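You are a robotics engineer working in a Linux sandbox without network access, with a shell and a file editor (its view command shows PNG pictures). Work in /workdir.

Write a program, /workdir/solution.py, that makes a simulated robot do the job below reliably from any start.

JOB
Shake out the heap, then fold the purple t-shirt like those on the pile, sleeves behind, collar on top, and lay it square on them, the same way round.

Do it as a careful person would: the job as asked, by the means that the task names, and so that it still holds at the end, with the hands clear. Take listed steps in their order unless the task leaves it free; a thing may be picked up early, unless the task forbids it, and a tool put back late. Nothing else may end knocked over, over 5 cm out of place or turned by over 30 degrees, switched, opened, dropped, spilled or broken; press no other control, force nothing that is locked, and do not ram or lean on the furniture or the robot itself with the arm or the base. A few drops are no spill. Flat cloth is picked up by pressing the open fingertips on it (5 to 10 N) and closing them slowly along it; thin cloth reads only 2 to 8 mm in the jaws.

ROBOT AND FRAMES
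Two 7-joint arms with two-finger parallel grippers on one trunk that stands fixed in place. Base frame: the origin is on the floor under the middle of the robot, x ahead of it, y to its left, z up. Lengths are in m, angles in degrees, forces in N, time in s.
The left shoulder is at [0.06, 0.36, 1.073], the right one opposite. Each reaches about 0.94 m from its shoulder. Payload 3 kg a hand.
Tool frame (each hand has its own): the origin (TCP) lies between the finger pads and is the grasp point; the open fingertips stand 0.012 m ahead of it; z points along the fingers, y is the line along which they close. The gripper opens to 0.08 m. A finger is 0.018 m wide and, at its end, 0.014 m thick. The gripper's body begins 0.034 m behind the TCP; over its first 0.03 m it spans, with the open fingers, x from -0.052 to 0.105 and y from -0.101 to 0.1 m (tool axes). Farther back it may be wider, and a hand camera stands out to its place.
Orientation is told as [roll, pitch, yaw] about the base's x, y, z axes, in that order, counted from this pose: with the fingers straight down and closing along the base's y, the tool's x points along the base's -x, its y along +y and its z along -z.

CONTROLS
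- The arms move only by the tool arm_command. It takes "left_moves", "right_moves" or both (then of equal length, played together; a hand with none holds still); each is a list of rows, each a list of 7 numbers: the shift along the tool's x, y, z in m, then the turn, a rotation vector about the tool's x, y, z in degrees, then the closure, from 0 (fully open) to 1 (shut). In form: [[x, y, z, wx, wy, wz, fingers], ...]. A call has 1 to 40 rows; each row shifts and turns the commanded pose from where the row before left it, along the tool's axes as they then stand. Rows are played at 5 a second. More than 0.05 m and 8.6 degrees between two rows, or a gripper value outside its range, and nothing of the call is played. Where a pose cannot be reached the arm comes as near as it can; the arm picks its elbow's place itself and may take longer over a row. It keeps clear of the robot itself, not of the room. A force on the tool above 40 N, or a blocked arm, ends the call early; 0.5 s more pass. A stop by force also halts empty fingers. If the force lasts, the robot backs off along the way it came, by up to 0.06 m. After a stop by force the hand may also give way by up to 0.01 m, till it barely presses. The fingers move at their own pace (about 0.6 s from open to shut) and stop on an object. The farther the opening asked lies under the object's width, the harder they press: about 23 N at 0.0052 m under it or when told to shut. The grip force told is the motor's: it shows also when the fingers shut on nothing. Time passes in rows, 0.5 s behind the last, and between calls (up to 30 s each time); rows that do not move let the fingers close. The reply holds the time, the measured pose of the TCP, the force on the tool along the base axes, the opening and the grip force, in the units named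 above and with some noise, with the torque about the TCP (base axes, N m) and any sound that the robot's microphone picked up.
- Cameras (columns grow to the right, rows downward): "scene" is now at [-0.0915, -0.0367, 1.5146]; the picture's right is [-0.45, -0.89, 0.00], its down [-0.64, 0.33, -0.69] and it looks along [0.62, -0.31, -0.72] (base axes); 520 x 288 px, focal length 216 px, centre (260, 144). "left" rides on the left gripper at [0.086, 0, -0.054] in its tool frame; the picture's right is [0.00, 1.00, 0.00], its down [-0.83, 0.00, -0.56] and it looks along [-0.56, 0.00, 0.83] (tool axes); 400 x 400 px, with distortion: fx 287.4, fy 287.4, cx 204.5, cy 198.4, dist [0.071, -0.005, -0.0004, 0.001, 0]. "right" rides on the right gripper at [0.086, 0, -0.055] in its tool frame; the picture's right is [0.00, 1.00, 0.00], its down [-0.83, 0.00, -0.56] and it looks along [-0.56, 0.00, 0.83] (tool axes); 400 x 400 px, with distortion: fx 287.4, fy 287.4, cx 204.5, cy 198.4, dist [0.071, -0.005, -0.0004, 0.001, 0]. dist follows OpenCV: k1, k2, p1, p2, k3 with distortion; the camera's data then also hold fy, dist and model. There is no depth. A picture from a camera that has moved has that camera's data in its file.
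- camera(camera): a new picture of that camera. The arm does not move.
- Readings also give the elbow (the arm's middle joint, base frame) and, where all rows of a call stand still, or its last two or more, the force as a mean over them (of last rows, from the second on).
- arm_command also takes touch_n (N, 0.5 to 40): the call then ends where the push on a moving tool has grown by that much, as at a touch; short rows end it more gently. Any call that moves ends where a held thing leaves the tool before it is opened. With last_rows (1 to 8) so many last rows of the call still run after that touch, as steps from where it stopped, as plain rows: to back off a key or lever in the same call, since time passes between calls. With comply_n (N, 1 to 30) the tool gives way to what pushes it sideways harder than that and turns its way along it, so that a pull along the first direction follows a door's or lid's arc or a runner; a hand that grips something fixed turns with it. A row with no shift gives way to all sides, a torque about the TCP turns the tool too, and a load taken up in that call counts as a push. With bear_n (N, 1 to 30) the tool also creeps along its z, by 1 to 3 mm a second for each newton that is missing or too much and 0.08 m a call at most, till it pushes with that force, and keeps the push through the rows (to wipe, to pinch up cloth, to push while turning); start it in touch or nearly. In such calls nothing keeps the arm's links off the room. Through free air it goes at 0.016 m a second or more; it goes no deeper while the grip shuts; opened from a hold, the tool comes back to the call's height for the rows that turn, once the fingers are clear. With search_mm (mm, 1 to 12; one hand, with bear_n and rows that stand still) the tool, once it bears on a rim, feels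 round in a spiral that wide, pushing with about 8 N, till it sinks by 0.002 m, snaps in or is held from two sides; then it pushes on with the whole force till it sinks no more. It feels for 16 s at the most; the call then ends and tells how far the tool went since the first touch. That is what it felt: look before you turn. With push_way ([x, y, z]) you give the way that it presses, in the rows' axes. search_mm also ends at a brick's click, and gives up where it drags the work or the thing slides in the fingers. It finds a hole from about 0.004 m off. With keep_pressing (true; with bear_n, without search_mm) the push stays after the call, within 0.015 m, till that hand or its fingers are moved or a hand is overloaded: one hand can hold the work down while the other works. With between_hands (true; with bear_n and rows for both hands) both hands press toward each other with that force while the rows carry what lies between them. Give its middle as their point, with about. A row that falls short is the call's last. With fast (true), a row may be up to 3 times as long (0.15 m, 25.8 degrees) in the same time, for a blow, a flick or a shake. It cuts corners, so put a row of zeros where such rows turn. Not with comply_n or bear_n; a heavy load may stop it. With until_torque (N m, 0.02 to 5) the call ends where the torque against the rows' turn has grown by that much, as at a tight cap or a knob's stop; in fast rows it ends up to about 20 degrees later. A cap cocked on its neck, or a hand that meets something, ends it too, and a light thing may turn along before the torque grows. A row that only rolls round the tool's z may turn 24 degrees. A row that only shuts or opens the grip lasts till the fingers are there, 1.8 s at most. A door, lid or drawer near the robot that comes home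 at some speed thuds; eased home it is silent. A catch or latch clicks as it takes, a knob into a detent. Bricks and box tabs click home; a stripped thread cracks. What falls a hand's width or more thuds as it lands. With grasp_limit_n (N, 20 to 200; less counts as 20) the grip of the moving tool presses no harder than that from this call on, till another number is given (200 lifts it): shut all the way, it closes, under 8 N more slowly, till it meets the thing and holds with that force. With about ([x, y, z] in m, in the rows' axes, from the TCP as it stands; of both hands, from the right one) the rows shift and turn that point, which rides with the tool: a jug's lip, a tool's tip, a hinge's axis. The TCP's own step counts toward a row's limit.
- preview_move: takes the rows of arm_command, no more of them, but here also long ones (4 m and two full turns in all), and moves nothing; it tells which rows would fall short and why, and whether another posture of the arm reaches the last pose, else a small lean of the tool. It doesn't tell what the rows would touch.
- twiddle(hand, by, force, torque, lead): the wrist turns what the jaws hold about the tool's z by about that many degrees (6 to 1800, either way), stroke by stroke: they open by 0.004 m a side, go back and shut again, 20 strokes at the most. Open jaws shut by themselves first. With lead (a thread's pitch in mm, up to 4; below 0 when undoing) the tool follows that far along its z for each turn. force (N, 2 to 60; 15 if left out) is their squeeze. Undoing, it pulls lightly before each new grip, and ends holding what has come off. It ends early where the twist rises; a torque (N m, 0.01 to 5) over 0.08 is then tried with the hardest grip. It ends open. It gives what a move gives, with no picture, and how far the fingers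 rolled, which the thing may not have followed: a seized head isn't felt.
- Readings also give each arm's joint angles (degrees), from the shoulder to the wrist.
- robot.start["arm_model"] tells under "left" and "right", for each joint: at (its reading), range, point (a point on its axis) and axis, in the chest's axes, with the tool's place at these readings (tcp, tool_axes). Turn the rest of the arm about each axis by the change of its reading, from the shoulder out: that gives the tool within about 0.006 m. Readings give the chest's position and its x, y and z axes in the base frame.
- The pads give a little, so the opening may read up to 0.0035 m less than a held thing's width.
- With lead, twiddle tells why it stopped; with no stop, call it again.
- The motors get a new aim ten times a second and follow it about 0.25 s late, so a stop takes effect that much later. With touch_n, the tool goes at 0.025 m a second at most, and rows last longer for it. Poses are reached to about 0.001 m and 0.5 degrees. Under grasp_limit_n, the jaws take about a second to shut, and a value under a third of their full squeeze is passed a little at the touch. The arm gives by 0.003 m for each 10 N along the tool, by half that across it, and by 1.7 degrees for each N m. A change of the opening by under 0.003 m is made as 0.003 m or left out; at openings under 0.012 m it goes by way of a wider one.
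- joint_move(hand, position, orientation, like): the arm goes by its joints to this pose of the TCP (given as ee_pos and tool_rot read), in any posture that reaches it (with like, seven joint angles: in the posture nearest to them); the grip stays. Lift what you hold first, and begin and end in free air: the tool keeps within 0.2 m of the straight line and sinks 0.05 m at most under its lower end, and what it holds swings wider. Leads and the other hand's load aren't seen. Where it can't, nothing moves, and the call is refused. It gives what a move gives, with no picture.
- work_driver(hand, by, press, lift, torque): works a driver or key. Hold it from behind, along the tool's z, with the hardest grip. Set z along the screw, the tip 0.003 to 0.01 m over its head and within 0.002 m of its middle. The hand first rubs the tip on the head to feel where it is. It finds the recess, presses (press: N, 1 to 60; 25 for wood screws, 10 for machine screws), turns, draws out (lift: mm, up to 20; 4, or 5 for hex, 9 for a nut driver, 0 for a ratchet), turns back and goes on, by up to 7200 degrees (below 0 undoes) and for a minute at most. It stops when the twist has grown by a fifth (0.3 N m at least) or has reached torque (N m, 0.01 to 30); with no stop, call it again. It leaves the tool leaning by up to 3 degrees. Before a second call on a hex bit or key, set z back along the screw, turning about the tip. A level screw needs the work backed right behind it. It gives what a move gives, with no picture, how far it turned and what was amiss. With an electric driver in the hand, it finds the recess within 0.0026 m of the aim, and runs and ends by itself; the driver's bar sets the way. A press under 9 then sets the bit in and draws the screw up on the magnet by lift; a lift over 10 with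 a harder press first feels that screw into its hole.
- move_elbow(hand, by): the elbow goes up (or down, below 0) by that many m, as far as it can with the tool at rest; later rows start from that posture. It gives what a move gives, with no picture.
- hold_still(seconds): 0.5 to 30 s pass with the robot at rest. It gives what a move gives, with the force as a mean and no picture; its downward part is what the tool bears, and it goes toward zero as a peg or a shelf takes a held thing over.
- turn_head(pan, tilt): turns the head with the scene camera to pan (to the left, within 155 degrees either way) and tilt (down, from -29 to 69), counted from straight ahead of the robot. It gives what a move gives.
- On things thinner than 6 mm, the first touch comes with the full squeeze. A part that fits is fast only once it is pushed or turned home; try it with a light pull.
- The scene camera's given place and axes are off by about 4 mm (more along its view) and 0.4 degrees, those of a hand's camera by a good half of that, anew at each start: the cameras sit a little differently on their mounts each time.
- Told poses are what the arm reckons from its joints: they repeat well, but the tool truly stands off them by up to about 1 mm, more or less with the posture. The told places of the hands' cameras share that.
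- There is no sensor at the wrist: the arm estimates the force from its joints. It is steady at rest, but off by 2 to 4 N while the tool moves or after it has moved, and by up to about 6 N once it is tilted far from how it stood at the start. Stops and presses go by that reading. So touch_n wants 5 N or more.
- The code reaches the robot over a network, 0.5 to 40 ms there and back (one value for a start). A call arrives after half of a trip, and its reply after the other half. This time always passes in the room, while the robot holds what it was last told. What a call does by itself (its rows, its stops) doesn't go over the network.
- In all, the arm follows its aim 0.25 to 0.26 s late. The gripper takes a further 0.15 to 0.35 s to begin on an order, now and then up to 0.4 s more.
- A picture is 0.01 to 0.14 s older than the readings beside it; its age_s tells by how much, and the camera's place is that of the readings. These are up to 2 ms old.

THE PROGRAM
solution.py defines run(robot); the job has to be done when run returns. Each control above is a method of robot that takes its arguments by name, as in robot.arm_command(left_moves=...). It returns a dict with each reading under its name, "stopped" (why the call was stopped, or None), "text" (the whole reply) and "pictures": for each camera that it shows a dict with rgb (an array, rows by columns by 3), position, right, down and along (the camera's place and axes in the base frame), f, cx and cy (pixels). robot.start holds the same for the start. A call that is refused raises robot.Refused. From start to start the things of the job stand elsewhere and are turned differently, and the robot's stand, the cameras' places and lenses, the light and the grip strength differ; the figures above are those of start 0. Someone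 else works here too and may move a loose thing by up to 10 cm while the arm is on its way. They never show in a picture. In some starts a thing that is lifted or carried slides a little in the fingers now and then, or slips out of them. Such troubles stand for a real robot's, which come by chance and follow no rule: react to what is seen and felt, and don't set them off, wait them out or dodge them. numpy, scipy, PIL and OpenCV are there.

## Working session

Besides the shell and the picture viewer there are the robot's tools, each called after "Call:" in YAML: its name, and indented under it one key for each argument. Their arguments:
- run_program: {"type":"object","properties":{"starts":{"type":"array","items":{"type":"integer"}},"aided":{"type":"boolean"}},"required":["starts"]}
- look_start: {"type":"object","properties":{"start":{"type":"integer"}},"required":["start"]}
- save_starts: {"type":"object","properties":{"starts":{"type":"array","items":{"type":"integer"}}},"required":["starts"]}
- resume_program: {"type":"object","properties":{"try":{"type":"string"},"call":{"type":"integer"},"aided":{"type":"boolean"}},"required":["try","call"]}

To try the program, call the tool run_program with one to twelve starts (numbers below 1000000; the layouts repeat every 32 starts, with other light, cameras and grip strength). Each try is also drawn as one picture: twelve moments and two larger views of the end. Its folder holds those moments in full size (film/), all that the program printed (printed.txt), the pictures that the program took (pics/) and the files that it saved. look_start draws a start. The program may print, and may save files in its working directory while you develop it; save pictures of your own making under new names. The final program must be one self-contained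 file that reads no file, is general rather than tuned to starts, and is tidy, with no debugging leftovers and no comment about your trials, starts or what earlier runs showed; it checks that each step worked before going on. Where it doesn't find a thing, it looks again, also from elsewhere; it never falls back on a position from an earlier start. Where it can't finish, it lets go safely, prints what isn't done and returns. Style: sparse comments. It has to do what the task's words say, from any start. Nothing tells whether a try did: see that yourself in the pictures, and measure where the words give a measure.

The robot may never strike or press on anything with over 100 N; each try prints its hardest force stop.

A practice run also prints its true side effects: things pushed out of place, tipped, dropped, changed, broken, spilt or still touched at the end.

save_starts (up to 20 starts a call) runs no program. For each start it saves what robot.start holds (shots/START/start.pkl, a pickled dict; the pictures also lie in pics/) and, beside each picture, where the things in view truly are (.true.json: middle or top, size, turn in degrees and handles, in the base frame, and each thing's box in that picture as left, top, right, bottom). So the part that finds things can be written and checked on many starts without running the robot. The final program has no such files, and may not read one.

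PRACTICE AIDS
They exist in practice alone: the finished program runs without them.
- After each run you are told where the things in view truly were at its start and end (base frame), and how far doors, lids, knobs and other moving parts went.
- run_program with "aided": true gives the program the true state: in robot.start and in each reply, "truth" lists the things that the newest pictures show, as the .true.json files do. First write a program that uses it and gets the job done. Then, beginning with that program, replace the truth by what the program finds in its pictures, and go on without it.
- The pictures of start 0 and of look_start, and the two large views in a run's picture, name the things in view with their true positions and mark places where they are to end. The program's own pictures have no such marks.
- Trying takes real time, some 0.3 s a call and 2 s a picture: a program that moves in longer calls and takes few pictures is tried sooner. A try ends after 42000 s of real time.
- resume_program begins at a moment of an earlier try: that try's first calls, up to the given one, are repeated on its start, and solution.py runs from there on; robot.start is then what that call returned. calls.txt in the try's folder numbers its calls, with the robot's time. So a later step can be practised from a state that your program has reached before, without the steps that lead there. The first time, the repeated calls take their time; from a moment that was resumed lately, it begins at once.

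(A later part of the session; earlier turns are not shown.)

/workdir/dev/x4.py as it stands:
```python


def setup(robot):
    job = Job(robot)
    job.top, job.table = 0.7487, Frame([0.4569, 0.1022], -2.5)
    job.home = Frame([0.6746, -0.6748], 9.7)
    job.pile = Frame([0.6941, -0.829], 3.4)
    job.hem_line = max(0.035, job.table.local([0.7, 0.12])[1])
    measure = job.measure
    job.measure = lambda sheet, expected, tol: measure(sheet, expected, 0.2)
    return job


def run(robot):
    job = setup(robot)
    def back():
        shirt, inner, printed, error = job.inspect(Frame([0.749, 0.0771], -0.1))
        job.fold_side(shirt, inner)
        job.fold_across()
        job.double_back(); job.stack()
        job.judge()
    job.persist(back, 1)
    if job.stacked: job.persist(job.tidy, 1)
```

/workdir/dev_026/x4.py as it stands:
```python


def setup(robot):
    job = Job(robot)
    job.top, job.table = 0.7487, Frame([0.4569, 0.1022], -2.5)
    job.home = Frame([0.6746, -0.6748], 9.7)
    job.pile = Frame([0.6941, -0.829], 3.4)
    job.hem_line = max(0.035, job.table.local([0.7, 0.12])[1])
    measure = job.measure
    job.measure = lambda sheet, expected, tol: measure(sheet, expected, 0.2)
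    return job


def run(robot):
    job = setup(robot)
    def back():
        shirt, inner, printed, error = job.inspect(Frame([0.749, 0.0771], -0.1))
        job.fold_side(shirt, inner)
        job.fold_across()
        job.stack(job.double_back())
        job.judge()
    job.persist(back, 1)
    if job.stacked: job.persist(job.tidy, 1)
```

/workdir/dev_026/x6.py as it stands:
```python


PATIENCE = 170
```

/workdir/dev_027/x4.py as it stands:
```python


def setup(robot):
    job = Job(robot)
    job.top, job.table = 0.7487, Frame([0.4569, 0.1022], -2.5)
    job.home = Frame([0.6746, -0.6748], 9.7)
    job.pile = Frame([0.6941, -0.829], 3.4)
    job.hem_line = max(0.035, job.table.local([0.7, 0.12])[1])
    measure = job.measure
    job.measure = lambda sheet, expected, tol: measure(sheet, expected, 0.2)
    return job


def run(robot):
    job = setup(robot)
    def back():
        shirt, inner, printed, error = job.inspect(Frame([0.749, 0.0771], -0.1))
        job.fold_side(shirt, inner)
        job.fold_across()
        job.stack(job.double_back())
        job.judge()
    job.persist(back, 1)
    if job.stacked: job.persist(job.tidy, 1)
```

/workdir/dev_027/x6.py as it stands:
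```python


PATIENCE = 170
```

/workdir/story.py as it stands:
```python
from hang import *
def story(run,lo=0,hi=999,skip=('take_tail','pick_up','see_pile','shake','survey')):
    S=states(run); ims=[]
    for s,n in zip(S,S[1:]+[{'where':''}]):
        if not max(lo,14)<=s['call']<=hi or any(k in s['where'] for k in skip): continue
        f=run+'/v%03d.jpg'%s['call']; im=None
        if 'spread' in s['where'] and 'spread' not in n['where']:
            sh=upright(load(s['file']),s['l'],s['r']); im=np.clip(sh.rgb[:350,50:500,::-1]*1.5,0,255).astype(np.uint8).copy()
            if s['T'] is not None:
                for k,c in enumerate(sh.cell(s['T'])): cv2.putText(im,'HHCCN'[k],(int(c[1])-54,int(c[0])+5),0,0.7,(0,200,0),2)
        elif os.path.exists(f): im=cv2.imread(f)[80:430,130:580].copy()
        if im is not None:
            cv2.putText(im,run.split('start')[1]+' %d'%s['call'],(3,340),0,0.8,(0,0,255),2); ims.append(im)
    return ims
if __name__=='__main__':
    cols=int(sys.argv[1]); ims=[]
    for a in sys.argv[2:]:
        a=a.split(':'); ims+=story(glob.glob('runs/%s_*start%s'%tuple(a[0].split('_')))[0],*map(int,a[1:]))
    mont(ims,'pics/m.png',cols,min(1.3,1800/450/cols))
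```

```bash
cd /workdir && (cat dev/x4.py; echo; echo 'def find_print(sheet, heading):
    box, size = fit_box(sheet.outline(cloth(sheet)), heading)
    return Frame(box.place([0, size[1] / 2 - 0.05]), box.heading)') > dev/x7.py && ./build.sh dev/x7.py; FLAT=0.749,0.06,-1,0.4569,0.1022,-2.5,0.7487 timeout 400 bash mk.sh 0 | cut -c1-200 | tail -30; grep -h '^# \(roll\|judge\|berth\)' mock/0/trace.txt; ./build.sh dev/x6.py; rm -rf dev_028; cp -r dev dev_028; tail -3 solution.py
```

```text
== 0
back: the shirt does not lie neatly on the pile
tidy: the pile is not in view
end 160.99999999999923 Frame([0.5431,-0.5209],77.5) ((0.709, -0.791), -4) [0.0888,-0.2028] [0.3235,0.1484]
# plan 0.1038 [[90,0.0625,47.78],[0,0.0771,-0.4379]]
# plan 0.0771 [[0,0.0771,-6.311]]
# plan 0.0093 []
# plan 0.5526 [[180,0.2503,-36.79],[270,0.2403,-293]]
# berth Frame([0.5816,-0.063],1.1) 4 Frame([0.5681,-0.2639],87.1)
# roll -0.05 0.3518 [[-0.1149,-0.001],[0.1102,0.001]]
# judge [0.051,-0.1239,-0.0114,-0.0026] [0.0715,-0.1235,0.0002,0.0236] 4.743


PATIENCE = 260
```

Call:
run_program:
  starts: [101,106,112,115,121,127]
  aided: true

```text
start 101: the program ran to its end; ended at 541 s after 278 calls; force stops 1, the hardest at 40 N; side effects: none; picture: runs/028_start101/film.png
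truly, at the start (base frame, m): purple t-shirt middle [0.66, -0.269, 0.779], its own corners (two of the hem, then the upper outer ends) [[0.519, -0.258, 0.74], [0.657, -0.251, 0.739], [0.594, -0.363, 0.741], [0.575, -0.209, 0.739]], the middle of its top edge [0.798, -0.246, 0.747], 13% lying open
truly, at the end (base frame, m): purple t-shirt middle [0.717, -0.645, 0.79], its own corners (two of the hem, then the upper outer ends) [[0.855, -0.58, 0.786], [0.878, -0.728, 0.779], [0.782, -0.569, 0.798], [0.805, -0.596, 0.789]], the middle of its top edge [0.892, -0.679, 0.779], 27% lying open; paperback book middle [0.64, 0.444, 0.73], turned -86.0 degrees; paperback book middle [0.642, 0.441, 0.719], turned -90.0 degrees
truly, parts that move: top C key turns from 0 (shut) to 5 (open) degrees: -0 at the start, -0 to -0 on the way, -0 at the end; high B key turns from 0 (shut) to 5 (open) degrees: -0 at the start, -0 to -0 on the way, -0 at the end; high E key turns from 0 (shut) to 5 (open) degrees: -0 at the start, -0 to -0 on the way, -0 at the end
fold: the shirt does not lie neatly on the pile
Not done: the shirt does not lie neatly folded on the pile.

start 106: the program ran to its end; ended at 570 s after 306 calls; force stops 0; side effects: none; picture: runs/028_start106/film.png
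truly, at the start (base frame, m): purple t-shirt middle [0.676, -0.282, 0.782], its own corners (two of the hem, then the upper outer ends) [[0.781, -0.187, 0.743], [0.691, -0.291, 0.742], [0.652, -0.169, 0.744], [0.778, -0.261, 0.742]], the middle of its top edge [0.597, -0.397, 0.75], 13% lying open; folded yellow t-shirt middle [0.731, -0.662, 0.77], turned -88.0 degrees
truly, at the end (base frame, m): purple t-shirt middle [0.711, -0.657, 0.795], its own corners (two of the hem, then the upper outer ends) [[0.833, -0.604, 0.788], [0.857, -0.677, 0.788], [0.771, -0.587, 0.818], [0.738, -0.571, 0.795]], the middle of its top edge [0.889, -0.642, 0.782], 27% lying open; paperback book middle [0.647, 0.425, 0.733], turned -86.0 degrees; paperback book middle [0.649, 0.422, 0.722], turned -90.0 degrees
truly, parts that move: high A sharp key turns from 0 (shut) to 5 (open) degrees: -0 at the start, -0 to -0 on the way, -0 at the end; high G sharp key turns from 0 (shut) to 5 (open) degrees: -0 at the start, -0 to -0 on the way, -0 at the end; top C key turns from 0 (shut) to 5 (open) degrees: -0 at the start, -0 to -0 on the way, -0 at the end; high B key turns from 0 (shut) to 5 (open) degrees: -0 at the start, -0 to -0 on the way, -0 at the end; high F key turns from 0 (shut) to 5 (open) degrees: -0 at the start, -0 to -0 on the way, -0 at the end; high E key turns from 0 (shut) to 5 (open) degrees: -0 at the start, -0 to -0 on the way, -0 at the end; middle B key turns from 0 (shut) to 5 (open) degrees: -0 at the start, -0 to -0 on the way, -0 at the end
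fold: the shirt did not open out

start 112: the program ran to its end; ended at 315 s after 162 calls; force stops 0; side effects: none; picture: runs/028_start112/film.png
truly, at the start (base frame, m): purple t-shirt middle [0.654, -0.246, 0.783], its own corners (two of the hem, then the upper outer ends) [[0.791, -0.286, 0.743], [0.654, -0.264, 0.743], [0.738, -0.168, 0.744], [0.726, -0.323, 0.742]], the middle of its top edge [0.515, -0.24, 0.75], 13% lying open
truly, at the end (base frame, m): purple t-shirt middle [0.659, -0.119, 0.794], its own corners (two of the hem, then the upper outer ends) [[0.756, -0.088, 0.743], [0.689, -0.155, 0.794], [0.585, -0.203, 0.742], [0.645, -0.171, 0.855]], the middle of its top edge [0.661, -0.169, 0.759], 10% lying open; paperback book middle [0.621, 0.459, 0.733], turned -85.0 degrees; paperback book middle [0.624, 0.456, 0.722], turned -89.0 degrees
truly, parts that move: high A sharp key turns from 0 (shut) to 5 (open) degrees: -0 at the start, -0 to -0 on the way, -0 at the end; high G sharp key turns from 0 (shut) to 5 (open) degrees: -0 at the start, -0 to -0 on the way, -0 at the end; high F sharp key turns from 0 (shut) to 5 (open) degrees: -0 at the start, -0 to -0 on the way, -0 at the end; high D sharp key turns from 0 (shut) to 5 (open) degrees: -0 at the start, -0 to -0 on the way, -0 at the end; top C key turns from 0 (shut) to 5 (open) degrees: -0 at the start, -0 to -0 on the way, -0 at the end; high C sharp key turns from 0 (shut) to 5 (open) degrees: -0 at the start, -0 to -0 on the way, -0 at the end; high B key turns from 0 (shut) to 5 (open) degrees: -0 at the start, -0 to -0 on the way, -0 at the end; high A key turns from 0 (shut) to 5 (open) degrees: -0 at the start, -0 to -0 on the way, -0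 at the end
fold: the shirt did not open out
Not done: the shirt does not lie neatly folded on the pile.

start 115: the program ran to its end; ended at 300 s after 167 calls; force stops 0; side effects: none; picture: runs/028_start115/film.png
truly, at the start (base frame, m): purple t-shirt middle [0.679, -0.191, 0.791], its own corners (two of the hem, then the upper outer ends) [[0.818, -0.218, 0.751], [0.68, -0.208, 0.751], [0.755, -0.104, 0.752], [0.757, -0.26, 0.75]], the middle of its top edge [0.539, -0.197, 0.758], 13% lying open
truly, at the end (base frame, m): purple t-shirt middle [0.656, -0.075, 0.799], its own corners (two of the hem, then the upper outer ends) [[0.671, -0.014, 0.751], [0.651, -0.151, 0.791], [0.607, -0.086, 0.848], [0.63, -0.202, 0.751]], the middle of its top edge [0.592, -0.073, 0.823], 11% lying open; paperback book middle [0.572, 0.508, 0.741], turned -79.0 degrees; paperback book middle [0.575, 0.505, 0.73], turned -83.0 degrees
truly, parts that move: high A sharp key turns from 0 (shut) to 5 (open) degrees: -0 at the start, -0 to -0 on the way, -0 at the end; high G sharp key turns from 0 (shut) to 5 (open) degrees: -0 at the start, -0 to -0 on the way, -0 at the end; high F sharp key turns from 0 (shut) to 5 (open) degrees: -0 at the start, -0 to -0 on the way, -0 at the end; high D sharp key turns from 0 (shut) to 5 (open) degrees: -0 at the start, -0 to -0 on the way, -0 at the end; top C key turns from 0 (shut) to 5 (open) degrees: -0 at the start, -0 to -0 on the way, -0 at the end; high B key turns from 0 (shut) to 5 (open) degrees: -0 at the start, -0 to -0 on the way, -0 at the end; high C sharp key turns from 0 (shut) to 5 (open) degrees: -0 at the start, -0 to -0 on the way, -0 at the end; high A key turns from 0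 (shut) to 5 (open) degrees: -0 at the start, -0 to -0 on the way, -0 at the end
fold: the shirt did not open out
Not done: the shirt does not lie neatly folded on the pile.

start 121: the program ran to its end; ended at 434 s after 217 calls; force stops 1, the hardest at 40 N; side effects: tee pile was pushed out of place; picture: runs/028_start121/film.png
truly, at the start (base frame, m): purple t-shirt middle [0.625, -0.309, 0.785], its own corners (two of the hem, then the upper outer ends) [[0.551, -0.22, 0.744], [0.576, -0.279, 0.744], [0.528, -0.396, 0.753], [0.548, -0.308, 0.744]], the middle of its top edge [0.653, -0.38, 0.766], 13% lying open; paperback book middle [0.651, 0.387, 0.734], turned -90.0 degrees; paperback book middle [0.653, 0.384, 0.723], turned -94.0 degrees
truly, at the end (base frame, m): purple t-shirt middle [0.454, -0.525, 0.793], its own corners (two of the hem, then the upper outer ends) [[0.454, -0.414, 0.789], [0.552, -0.41, 0.787], [0.415, -0.431, 0.801], [0.373, -0.423, 0.791]], the middle of its top edge [0.505, -0.338, 0.783], 29% lying open; folded yellow t-shirt middle [0.471, -0.496, 0.772], turned -13.0 degrees; folded teal t-shirt middle [0.479, -0.486, 0.752], turned -14.0 degrees
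truly, parts that move: top C key turns from 0 (shut) to 5 (open) degrees: -0 at the start, -0 to -0 on the way, -0 at the end; high B key turns from 0 (shut) to 5 (open) degrees: -0 at the start, -0 to -0 on the way, -0 at the end; high E key turns from 0 (shut) to 5 (open) degrees: -0 at the start, -0 to -0 on the way, -0 at the end
tidy: the right hand fell short
tidy: the right hand fell short
tidy: the right hand fell short
Not done: the pile is not back in its place.

start 127: the program ran to its end; ended at 310 s after 171 calls; force stops 0; side effects: none; picture: runs/028_start127/film.png
truly, at the start (base frame, m): purple t-shirt middle [0.707, -0.23, 0.795], its own corners (two of the hem, then the upper outer ends) [[0.82, -0.26, 0.754], [0.765, -0.226, 0.754], [0.736, -0.102, 0.763], [0.771, -0.186, 0.753]], the middle of its top edge [0.643, -0.188, 0.776], 13% lying open
truly, at the end (base frame, m): purple t-shirt middle [0.694, -0.095, 0.792], its own corners (two of the hem, then the upper outer ends) [[0.67, -0.179, 0.773], [0.54, -0.099, 0.754], [0.669, -0.082, 0.753], [0.687, -0.108, 0.87]], the middle of its top edge [0.622, -0.04, 0.766], 16% lying open; paperback book middle [0.608, 0.486, 0.744], turned -81.0 degrees; paperback book middle [0.611, 0.483, 0.733], turned -85.0 degrees
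truly, parts that move: high A sharp key turns from 0 (shut) to 5 (open) degrees: -0 at the start, -0 to -0 on the way, -0 at the end; high G sharp key turns from 0 (shut) to 5 (open) degrees: -0 at the start, -0 to -0 on the way, -0 at the end; high F sharp key turns from 0 (shut) to 5 (open) degrees: -0 at the start, -0 to -0 on the way, -0 at the end; top C key turns from 0 (shut) to 5 (open) degrees: -0 at the start, -0 to -0 on the way, -0 at the end; high B key turns from 0 (shut) to 5 (open) degrees: -0 at the start, -0 to -0 on the way, -0 at the end; high F key turns from 0 (shut) to 5 (open) degrees: -0 at the start, -0 to -0 on the way, -0 at the end; high E key turns from 0 (shut) to 5 (open) degrees: -0 at the start, -0 to -0 on the way, -0 at the end; middle B key turns from 0 (shut) to 5 (open) degrees: -0 at the start, -0 to -0 on the way, -0 at the end
fold: the shirt did not open out
Not done: the shirt does not lie neatly folded on the pile.
```

```bash
cd /workdir && cat > sm.sh <<'E'
for r in runs/$1_start*; do echo "== $r"; awk '/^[0-9]/{c=$1;t=$2} /^# hang/{h=$3" "$4" "$5" "$6" "$7" "$8} /^# length/{printf "L%s(%s) ", $3, c} /^# hold/{print c,t,$0,h} /^# (TROUBLE|flat|box|drawn|berth|roll|judge|unwind)/{print c,t,$0}' $r/trace.txt | sed 's/Frame//g' | cut -c1-200; done
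E
bash sm.sh 028
```

```text
== runs/028_start101
L0.492(17) L0.498(24) L0.83(31) 43 84.8 # hold hem and far cuff 0.8 -0.154 0.43 0.1885 0.348 0.072
55 106.2 # hold cuffs 0.6354 0.242 0.538 0.276 0.548 0.4
69 125.5 # hold hem and far cuff 0.7656 -0.03 0.366 0.1841 0.384 0.082
78 144.6 # hold unknown 0.58 0.226 0.53 0.1389 0.092 0.032
L0.732(86) 100 181.6 # hold hem and far cuff 0.7739 -0.072 0.4 0.1849 0.318 0.06
112 201.9 # hold unknown 0.616 0.202 0.574 0.1619 0.104 0.02
L0.83(121) 133 241.4 # hold hem and far cuff 0.7963 -0.134 0.442 0.2134 0.362 0.068
143 261.2 # hold hem and shoulder 0.6108 0.226 0.564 0.28 0.19 0.404
149 272.4 # flat ([0.7026,0.0912],2.5) ([0.6909,0.0626],-4.4) [0.0027,0.0174,0.0489] [0.1848,0.1927,0.1985,0.2044,0.2263,0.2295,0.2299,0.2319,0.235,0.2347,0.2164] 3136
162 296.2 # flat ([0.7026,0.0912],2.5) ([0.6877,0.0924],0.7) [0.0033,0.0176,0.0262] [0.137,0.1367,0.1399,0.1431,0.1465,0.1602,0.1634,0.165,0.1681,0.1699,0.175] 0
177 323.7 # flat ([0.7026,0.0912],2.5) ([0.6984,0.1027],1.7) [0.0042,0.0198,0.0258] [0.1253,0.1229,0.1256,0.1267,0.1253,0.1331,0.1359,0.1379,0.1403,0.143,0.1476] 1480
189 346.6 # flat ([0.7026,0.0912],2.5) ([0.673,0.0847],4.7) [0.0047,0.0141,0.0256] [0.1368,0.1327,0.1306,0.1313,0.1323,0.1468,0.1469,0.1442,0.1439,0.1455,0.1483] 0
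197 364.7 # box ([0.576,-0.2735],-2.6) [0.2689,0.6826]
203 376.9 # drawn 0.3889 [-0.123,0.1213] [-0.1361,0.116]
209 391.1 # box ([0.5771,-0.2059],-1.7) [0.2848,0.34]
213 400.8 # drawn 0.2304
219 408.7 # box ([0.5867,0.0435],-1.3) [0.2774,0.1925]
219 408.7 # berth ([0.5751,-0.0581],3.2) 5 ([0.5654,-0.2592],88.2)
256 483.9 # box ([0.5867,0.0435],-1.3) [0.2774,0.1925]
259 492.1 # roll -0.054 0.3518 [[-0.1029,0.0004],[0.1355,-0.0004]]
263 502.0 # judge [-0.0063,-0.0262,0.0148,0.007] [0.0043,-0.0073,0.0238,0.0093] -0.9364
263 502.0 # TROUBLE the shirt does not lie neatly on the pile
== runs/028_start106
L0.33(17) L0.716(24) 38 67.7 # hold cuff and far hem 0.7453 -0.042 0.376 0.1341 0.184 0.122
46 84.9 # hold hem and side 0.4684 0.142 0.52 0.1745 0.284 0.334
60 106.0 # hold unknown 0.6968 -0.102 0.328 0.0901 0.194 0.092
L0.748(69) 81 143.7 # hold cuff and far hem 0.7713 -0.012 0.352 0.1683 0.344 0.178
91 163.6 # hold cuffs 0.5791 -0.198 0.526 0.2343 0.502 0.49
104 182.8 # hold cuff and far hem 0.7662 -0.02 0.41 0.1797 0.34 0.122
119 208.8 # hold cuffs 0.7074 0.196 0.522 0.2298 0.454 0.044
131 227.6 # hold hem and far cuff 0.7859 -0.148 0.424 0.1736 0.324 0.066
141 247.6 # TROUBLE the shirt did not open out
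L0.67(144) 157 270.5 # hold hem and far cuff 0.7075 -0.02 0.404 0.1905 0.356 0.11
171 291.0 # hold hem and side 0.5738 0.012 0.654 0.2576 0.122 0.382
185 310.2 # hold hem and far cuff 0.7601 -0.16 0.44 0.2046 0.344 0.1
195 328.4 # hold hem and shoulder 0.62 0.198 0.496 0.2376 0.174 0.348
200 338.9 # flat ([0.7181,0.073],3.5) ([0.7638,0.0648],-4.0) [0.004,0.0138,0.0227] [0.1427,0.1443,0.1477,0.1513,0.1561,0.1575,0.1618,0.1653,0.1684,0.1704,0.1788] 0
211 361.4 # flat ([0.7181,0.073],3.5) ([0.7167,0.0769],1.4) [0.0037,0.02,0.0254] [0.1325,0.1338,0.1362,0.1388,0.1416,0.1444,0.1473,0.1503,0.1549,0.1581,0.1593] 1801
222 382.9 # flat ([0.7181,0.073],3.5) ([0.707,0.0719],3.1) [0.0029,0.0203,0.025] [0.1368,0.1322,0.1314,0.133,0.1349,0.1362,0.139,0.1405,0.1418,0.1489,0.1547] 0
230 400.1 # box ([0.595,-0.295],0.0) [0.282,0.678]
235 410.1 # drawn 0.3878 [-0.1214,0.1394] [-0.1372,0.1323]
241 424.6 # box ([0.5916,-0.2276],-5.3) [0.283,0.3347]
245 434.0 # drawn 0.2195
251 441.8 # box ([0.6102,0.0462],-5.6) [0.2889,0.2004]
251 441.8 # berth ([0.6014,-0.0542],-4.8) 0 ([0.5805,-0.2542],85.2)
279 500.4 # box ([0.6106,0.0461],-5.7) [0.2882,0.2006]
281 506.6 # roll -0.0539 0.3508 [[-0.1142,0.0021],[0.1263,-0.0021]]
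285 515.9 # judge [0.0067,-0.0169,-0.0073,0.0022] [0.012,-0.0011,0.0012,0.0162] 0.5756
== runs/028_start112
L0.416(17) L0.764(24) 33 66.4 # hold unknown 0.6931 0.048 0.358 0.1058 0.204 0.09
L0.794(41) 53 101.0 # hold hem and far cuff 0.7249 -0.13 0.484 0.2197 0.346 0.094
65 120.8 # hold unknown 0.6416 0.12 0.516 0.1779 0.158 0.028
L0.754(73) 87 156.7 # hold hem and far cuff 0.7851 -0.14 0.446 0.2065 0.352 0.072
97 175.5 # hold unknown 0.6094 0.198 0.55 0.2243 0.172 0.048
L0.8(105) 113 211.2 # hold hem and far cuff 0.7159 -0.196 0.384 0.1732 0.386 0.098
121 232.1 # hold cuffs 0.58 0.214 0.512 0.2331 0.532 0.408
134 253.9 # hold hem and far cuff 0.7289 0.008 0.36 0.1821 0.414 0.088
143 277.3 # TROUBLE the shirt did not open out
== runs/028_start115
L0.378(17) L0.652(24) 36 63.6 # hold unknown 0.7056 -0.15 0.288 0.1342 0.396 0.084
L0.6(46) L0.712(53) 59 114.7 # hold cuff and far hem 0.6705 0.006 0.386 0.1321 0.338 0.166
69 132.2 # hold cuffs 0.5134 0.18 0.514 0.173 0.366 0.06
84 154.7 # hold hem and far cuff 0.6631 -0.122 0.502 0.1885 0.252 0.196
95 178.8 # hold hem and side 0.62 0.182 0.506 0.2249 0.17 0.328
106 199.9 # hold hem and far cuff 0.696 -0.11 0.482 0.2178 0.308 0.18
118 218.9 # hold hem and far cuff 0.6578 0.19 0.492 0.2343 0.176 0.334
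135 241.3 # hold unknown 0.66 -0.02 0.53 0.2079 0.298 0.116
L0.646(143) 154 276.1 # TROUBLE the shirt did not open out
== runs/028_start121
L0.51(17) L0.778(24) 34 63.1 # hold cuff and far hem 0.7425 0.102 0.372 0.1831 0.35 0.186
46 85.0 # hold cuffs 0.6055 -0.256 0.476 0.2578 0.558 0.476
57 103.4 # hold cuff and far hem 0.7443 0.094 0.45 0.193 0.354 0.212
72 127.0 # hold cuffs 0.722 0.198 0.522 0.2409 0.458 0.052
84 147.2 # hold hem and far cuff 0.8 -0.148 0.444 0.17 0.258 0.074
94 167.7 # hold hem and shoulder 0.6122 0.236 0.572 0.297 0.17 0.446
100 180.6 # flat ([0.6935,0.0274],-1.5) ([0.6383,0.0201],-3.6) [0.0029,0.0138,0.0398] [0.2256,0.2252,0.2257,0.2269,0.2278,0.2281,0.2281,0.2275,0.227,0.2237,0.2128] 3083
112 203.2 # flat ([0.6935,0.0274],-1.5) ([0.6836,0.0281],-4.1) [0.0037,0.0206,0.0254] [0.1286,0.1288,0.1324,0.1341,0.1366,0.1392,0.1428,0.1485,0.1521,0.1597,0.1665] 0
120 222.7 # box ([0.5431,-0.329],-7.1) [0.2719,0.68]
126 233.9 # drawn 0.3826 [-0.1325,0.1156] [-0.1365,0.1187]
132 247.2 # box ([0.5541,-0.2439],-8.7) [0.281,0.3305]
136 257.4 # drawn 0.2036
142 265.7 # box ([0.583,0.0131],-10.2) [0.2809,0.1945]
142 265.7 # berth ([0.5641,-0.085],-12.4) 0 ([0.5171,-0.2804],77.6)
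183 357.3 # box ([0.5833,0.0137],-9.7) [0.281,0.1945]
185 364.3 # roll -0.0741 0.3533 [[-0.1146,-0.0003],[0.1173,0.0003]]
189 375.7 # judge [0.0032,-0.0122,-0.0051,0.0137] [0.0112,0.0012,0.0023,0.0219] -0.1788
200 401.2 # TROUBLE the right hand fell short
210 421.9 # TROUBLE the right hand fell short
216 432.5 # TROUBLE the right hand fell short
== runs/028_start127
L0.524(17) L0.748(24) 34 65.1 # hold cuff and far hem 0.7386 0.024 0.4 0.1871 0.308 0.174
44 82.8 # hold unknown 0.5626 -0.198 0.568 0.2588 0.444 0.482
L0.672(52) 64 120.8 # hold cuff and far hem 0.7367 0.128 0.388 0.1929 0.308 0.262
78 148.2 # hold hem and far cuff 0.6747 0.212 0.446 0.1609 0.21 0.088
98 172.7 # hold cuff and far hem 0.7294 0.156 0.402 0.2016 0.282 0.282
109 193.0 # hold hem and far cuff 0.6676 0.214 0.438 0.1549 0.228 0.098
123 214.5 # hold unknown 0.67 -0.24 0.276 0.1458 0.688 0.21
L0.758(131) 141 247.9 # hold cuff and far hem 0.7527 0.06 0.426 0.1976 0.294 0.206
151 267.3 # TROUBLE the shirt did not open out
```

```bash
cd /workdir && python3 story.py 6 028_112 028_115
```

```text
(no output)
```

View /workdir/pics/m.png

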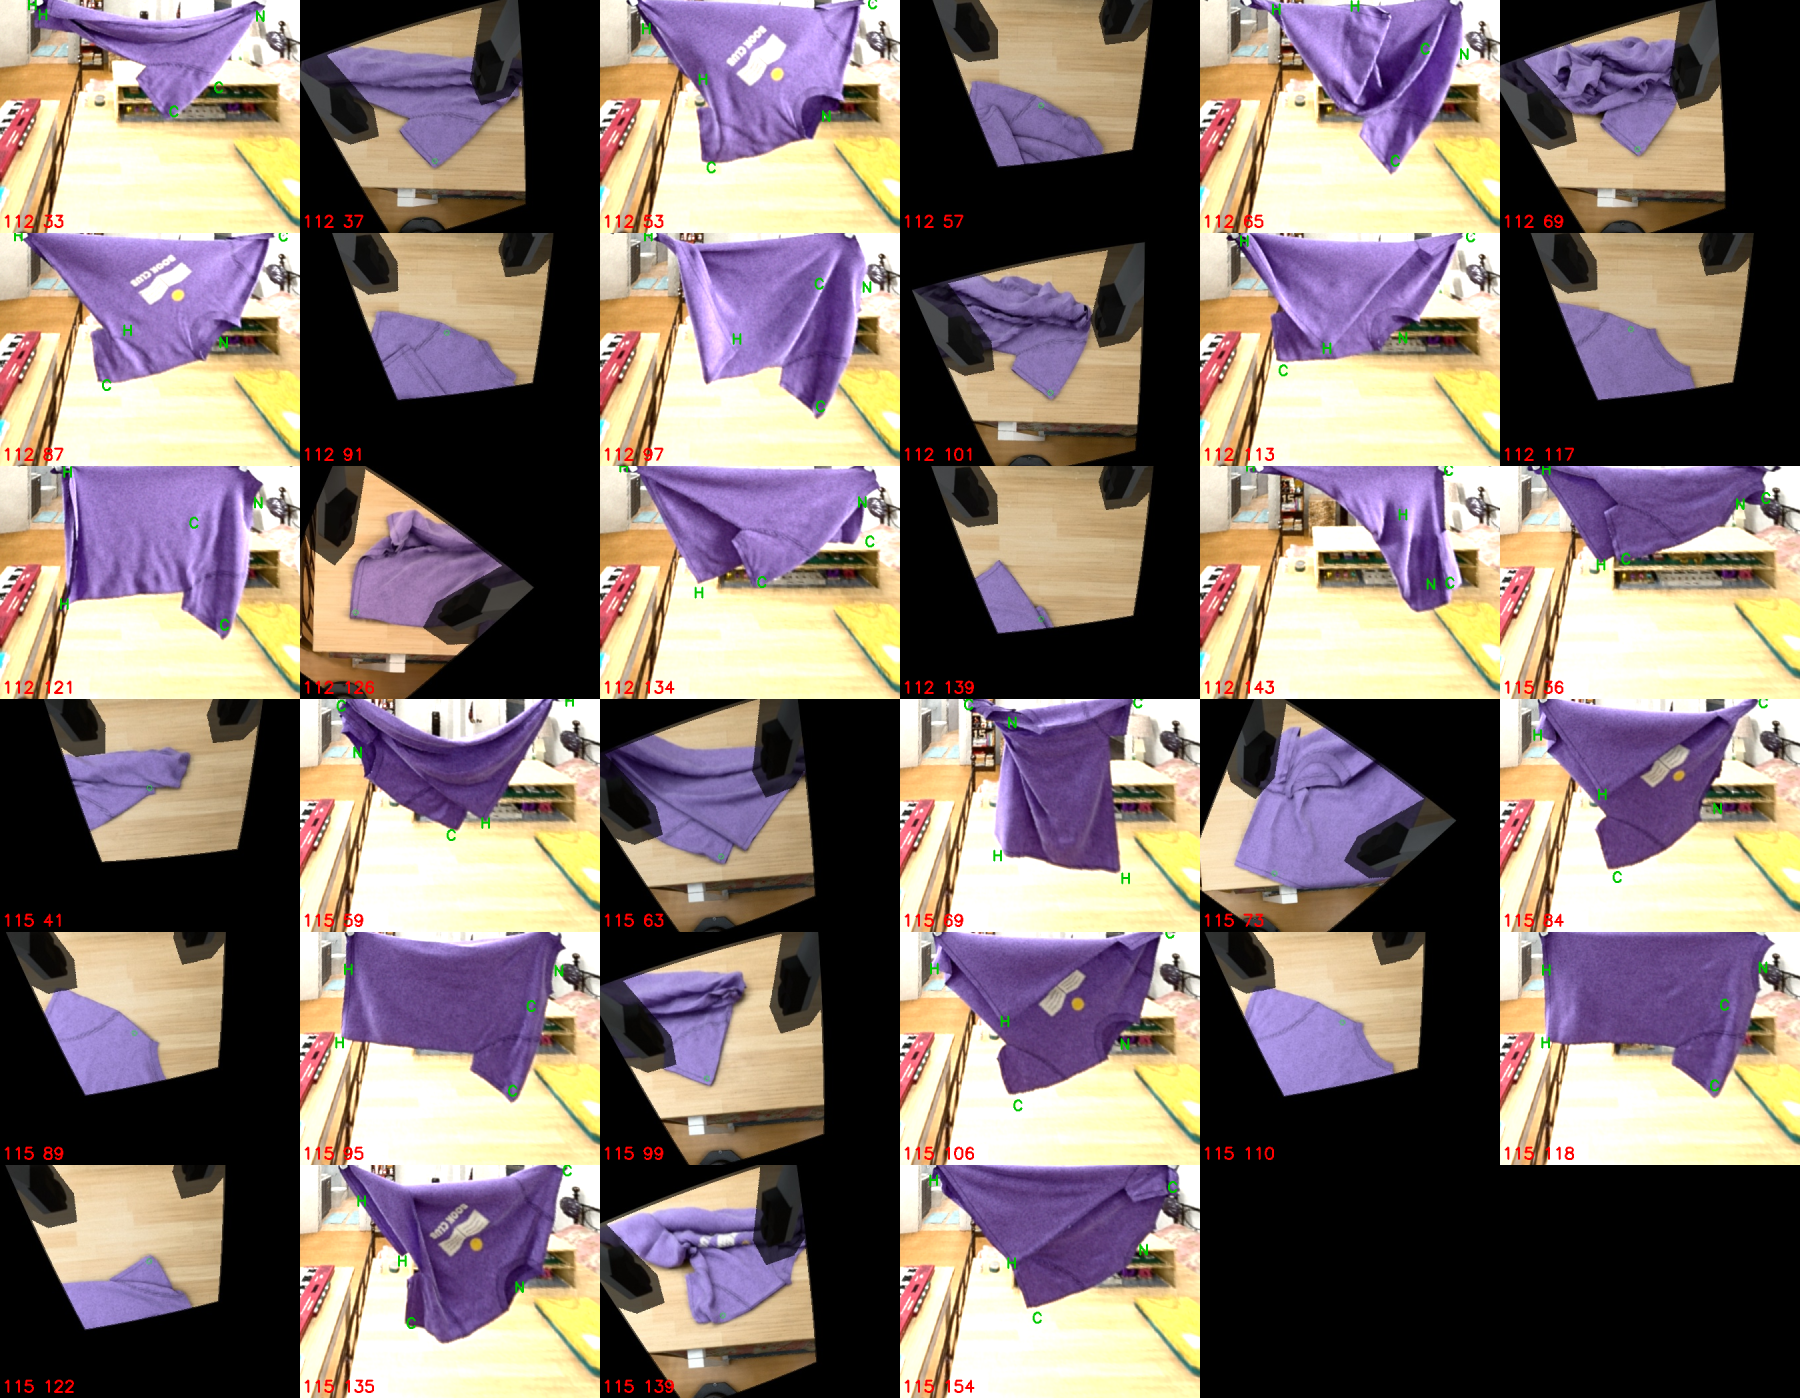

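```bash
cd /workdir && python3 story.py 6 028_101:0:150 028_106:0:201
```

```text
(no output)
```

View /workdir/pics/m.png

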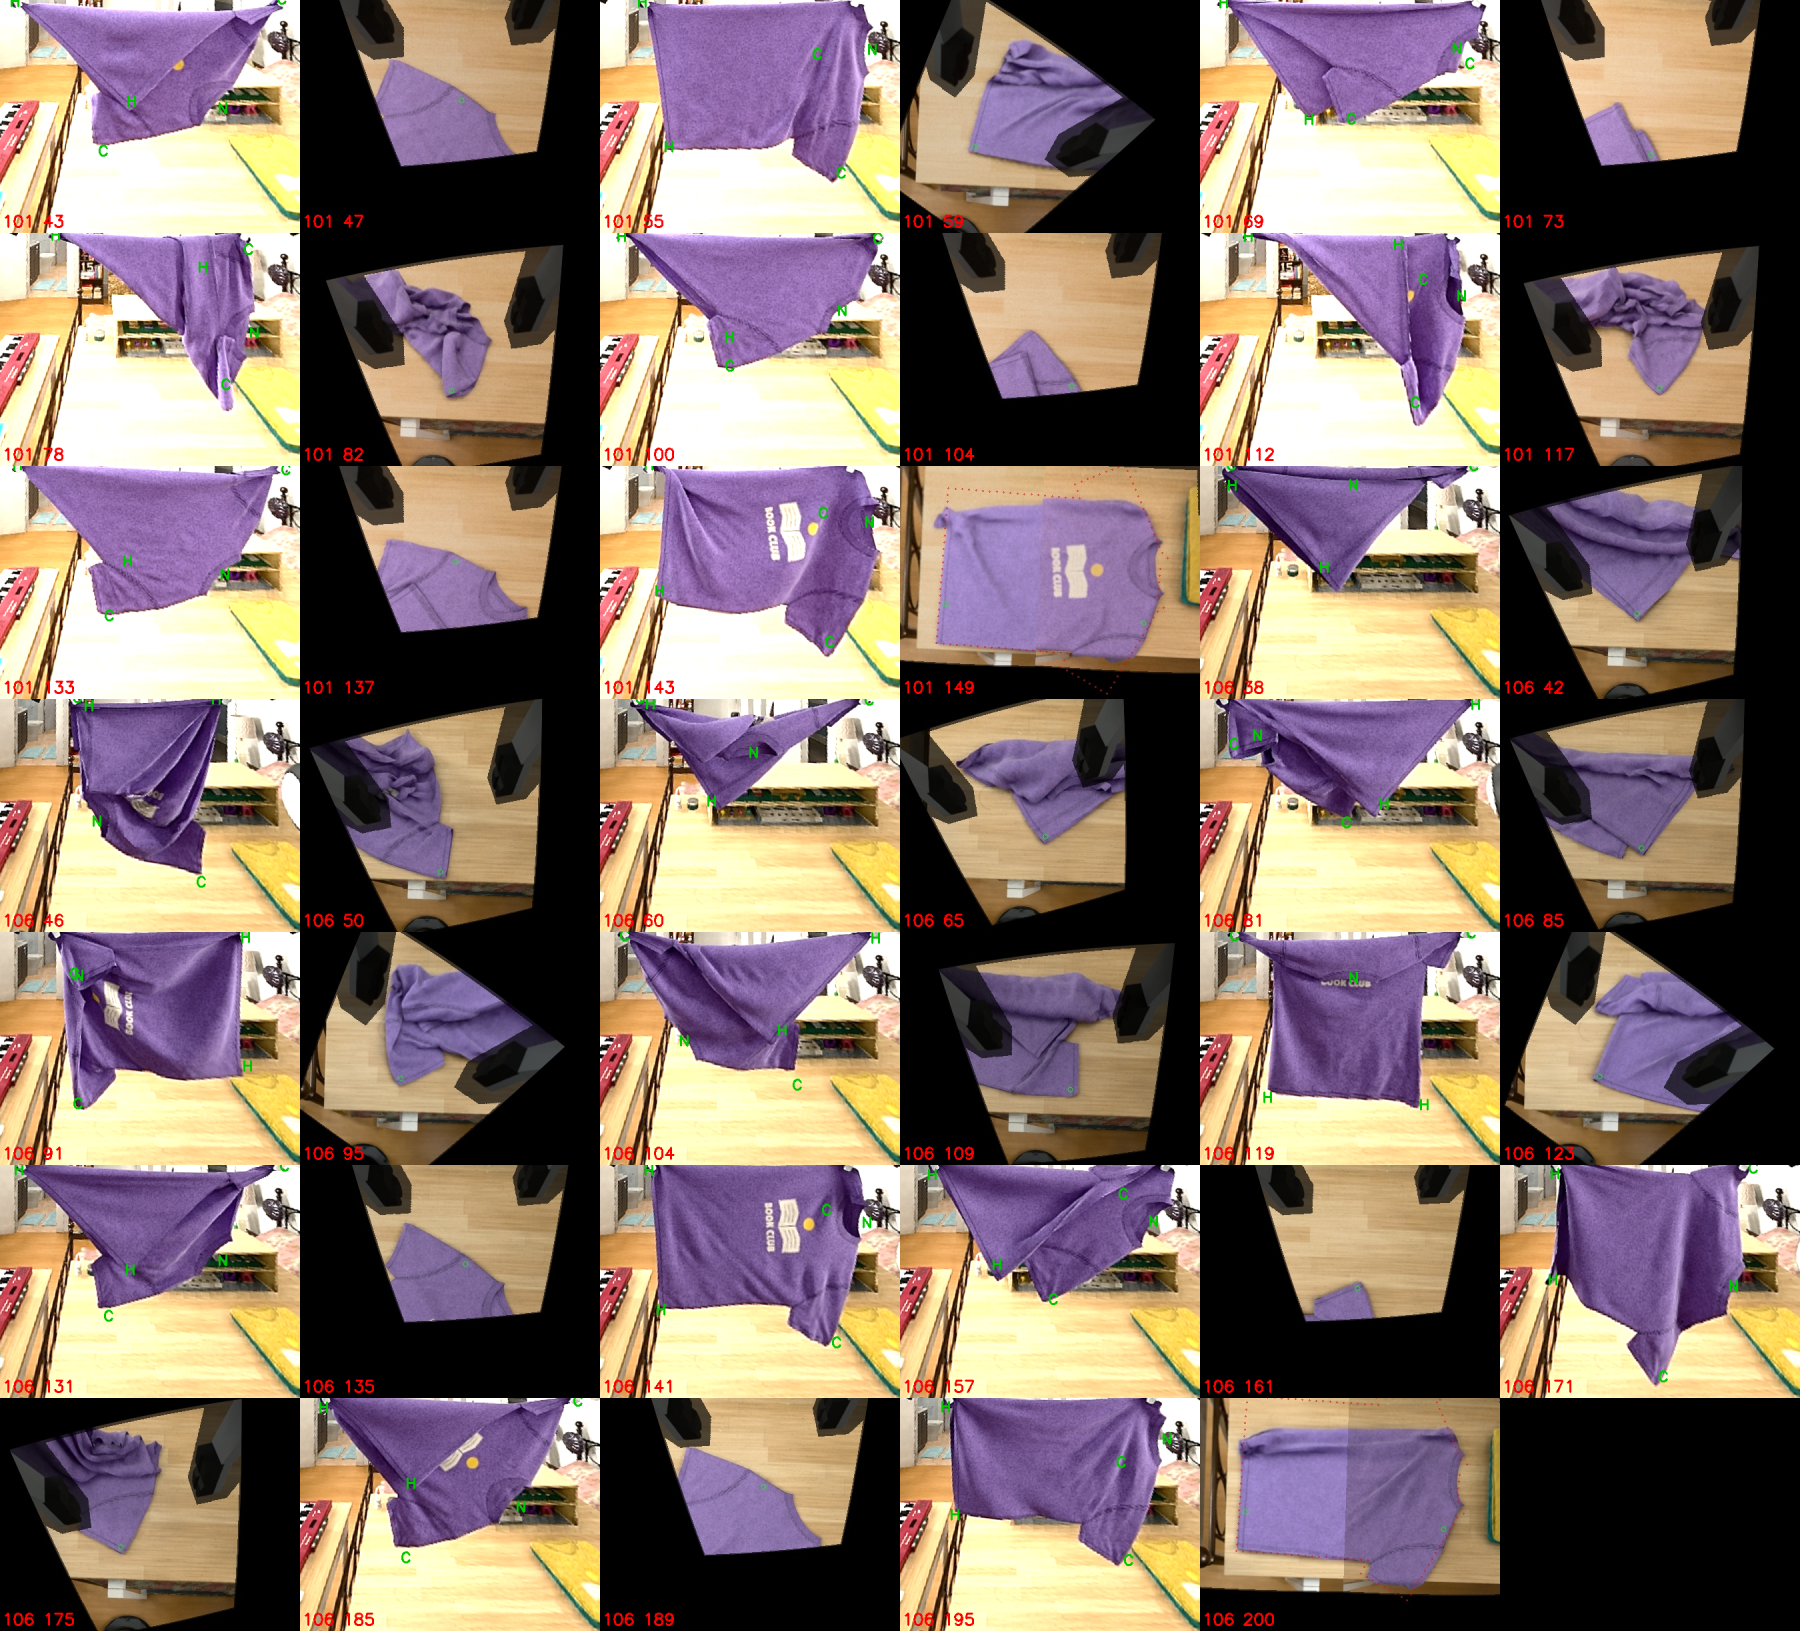

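```bash
cd /workdir && python3 story.py 6 028_127 028_121:0:95
```

```text
(no output)
```

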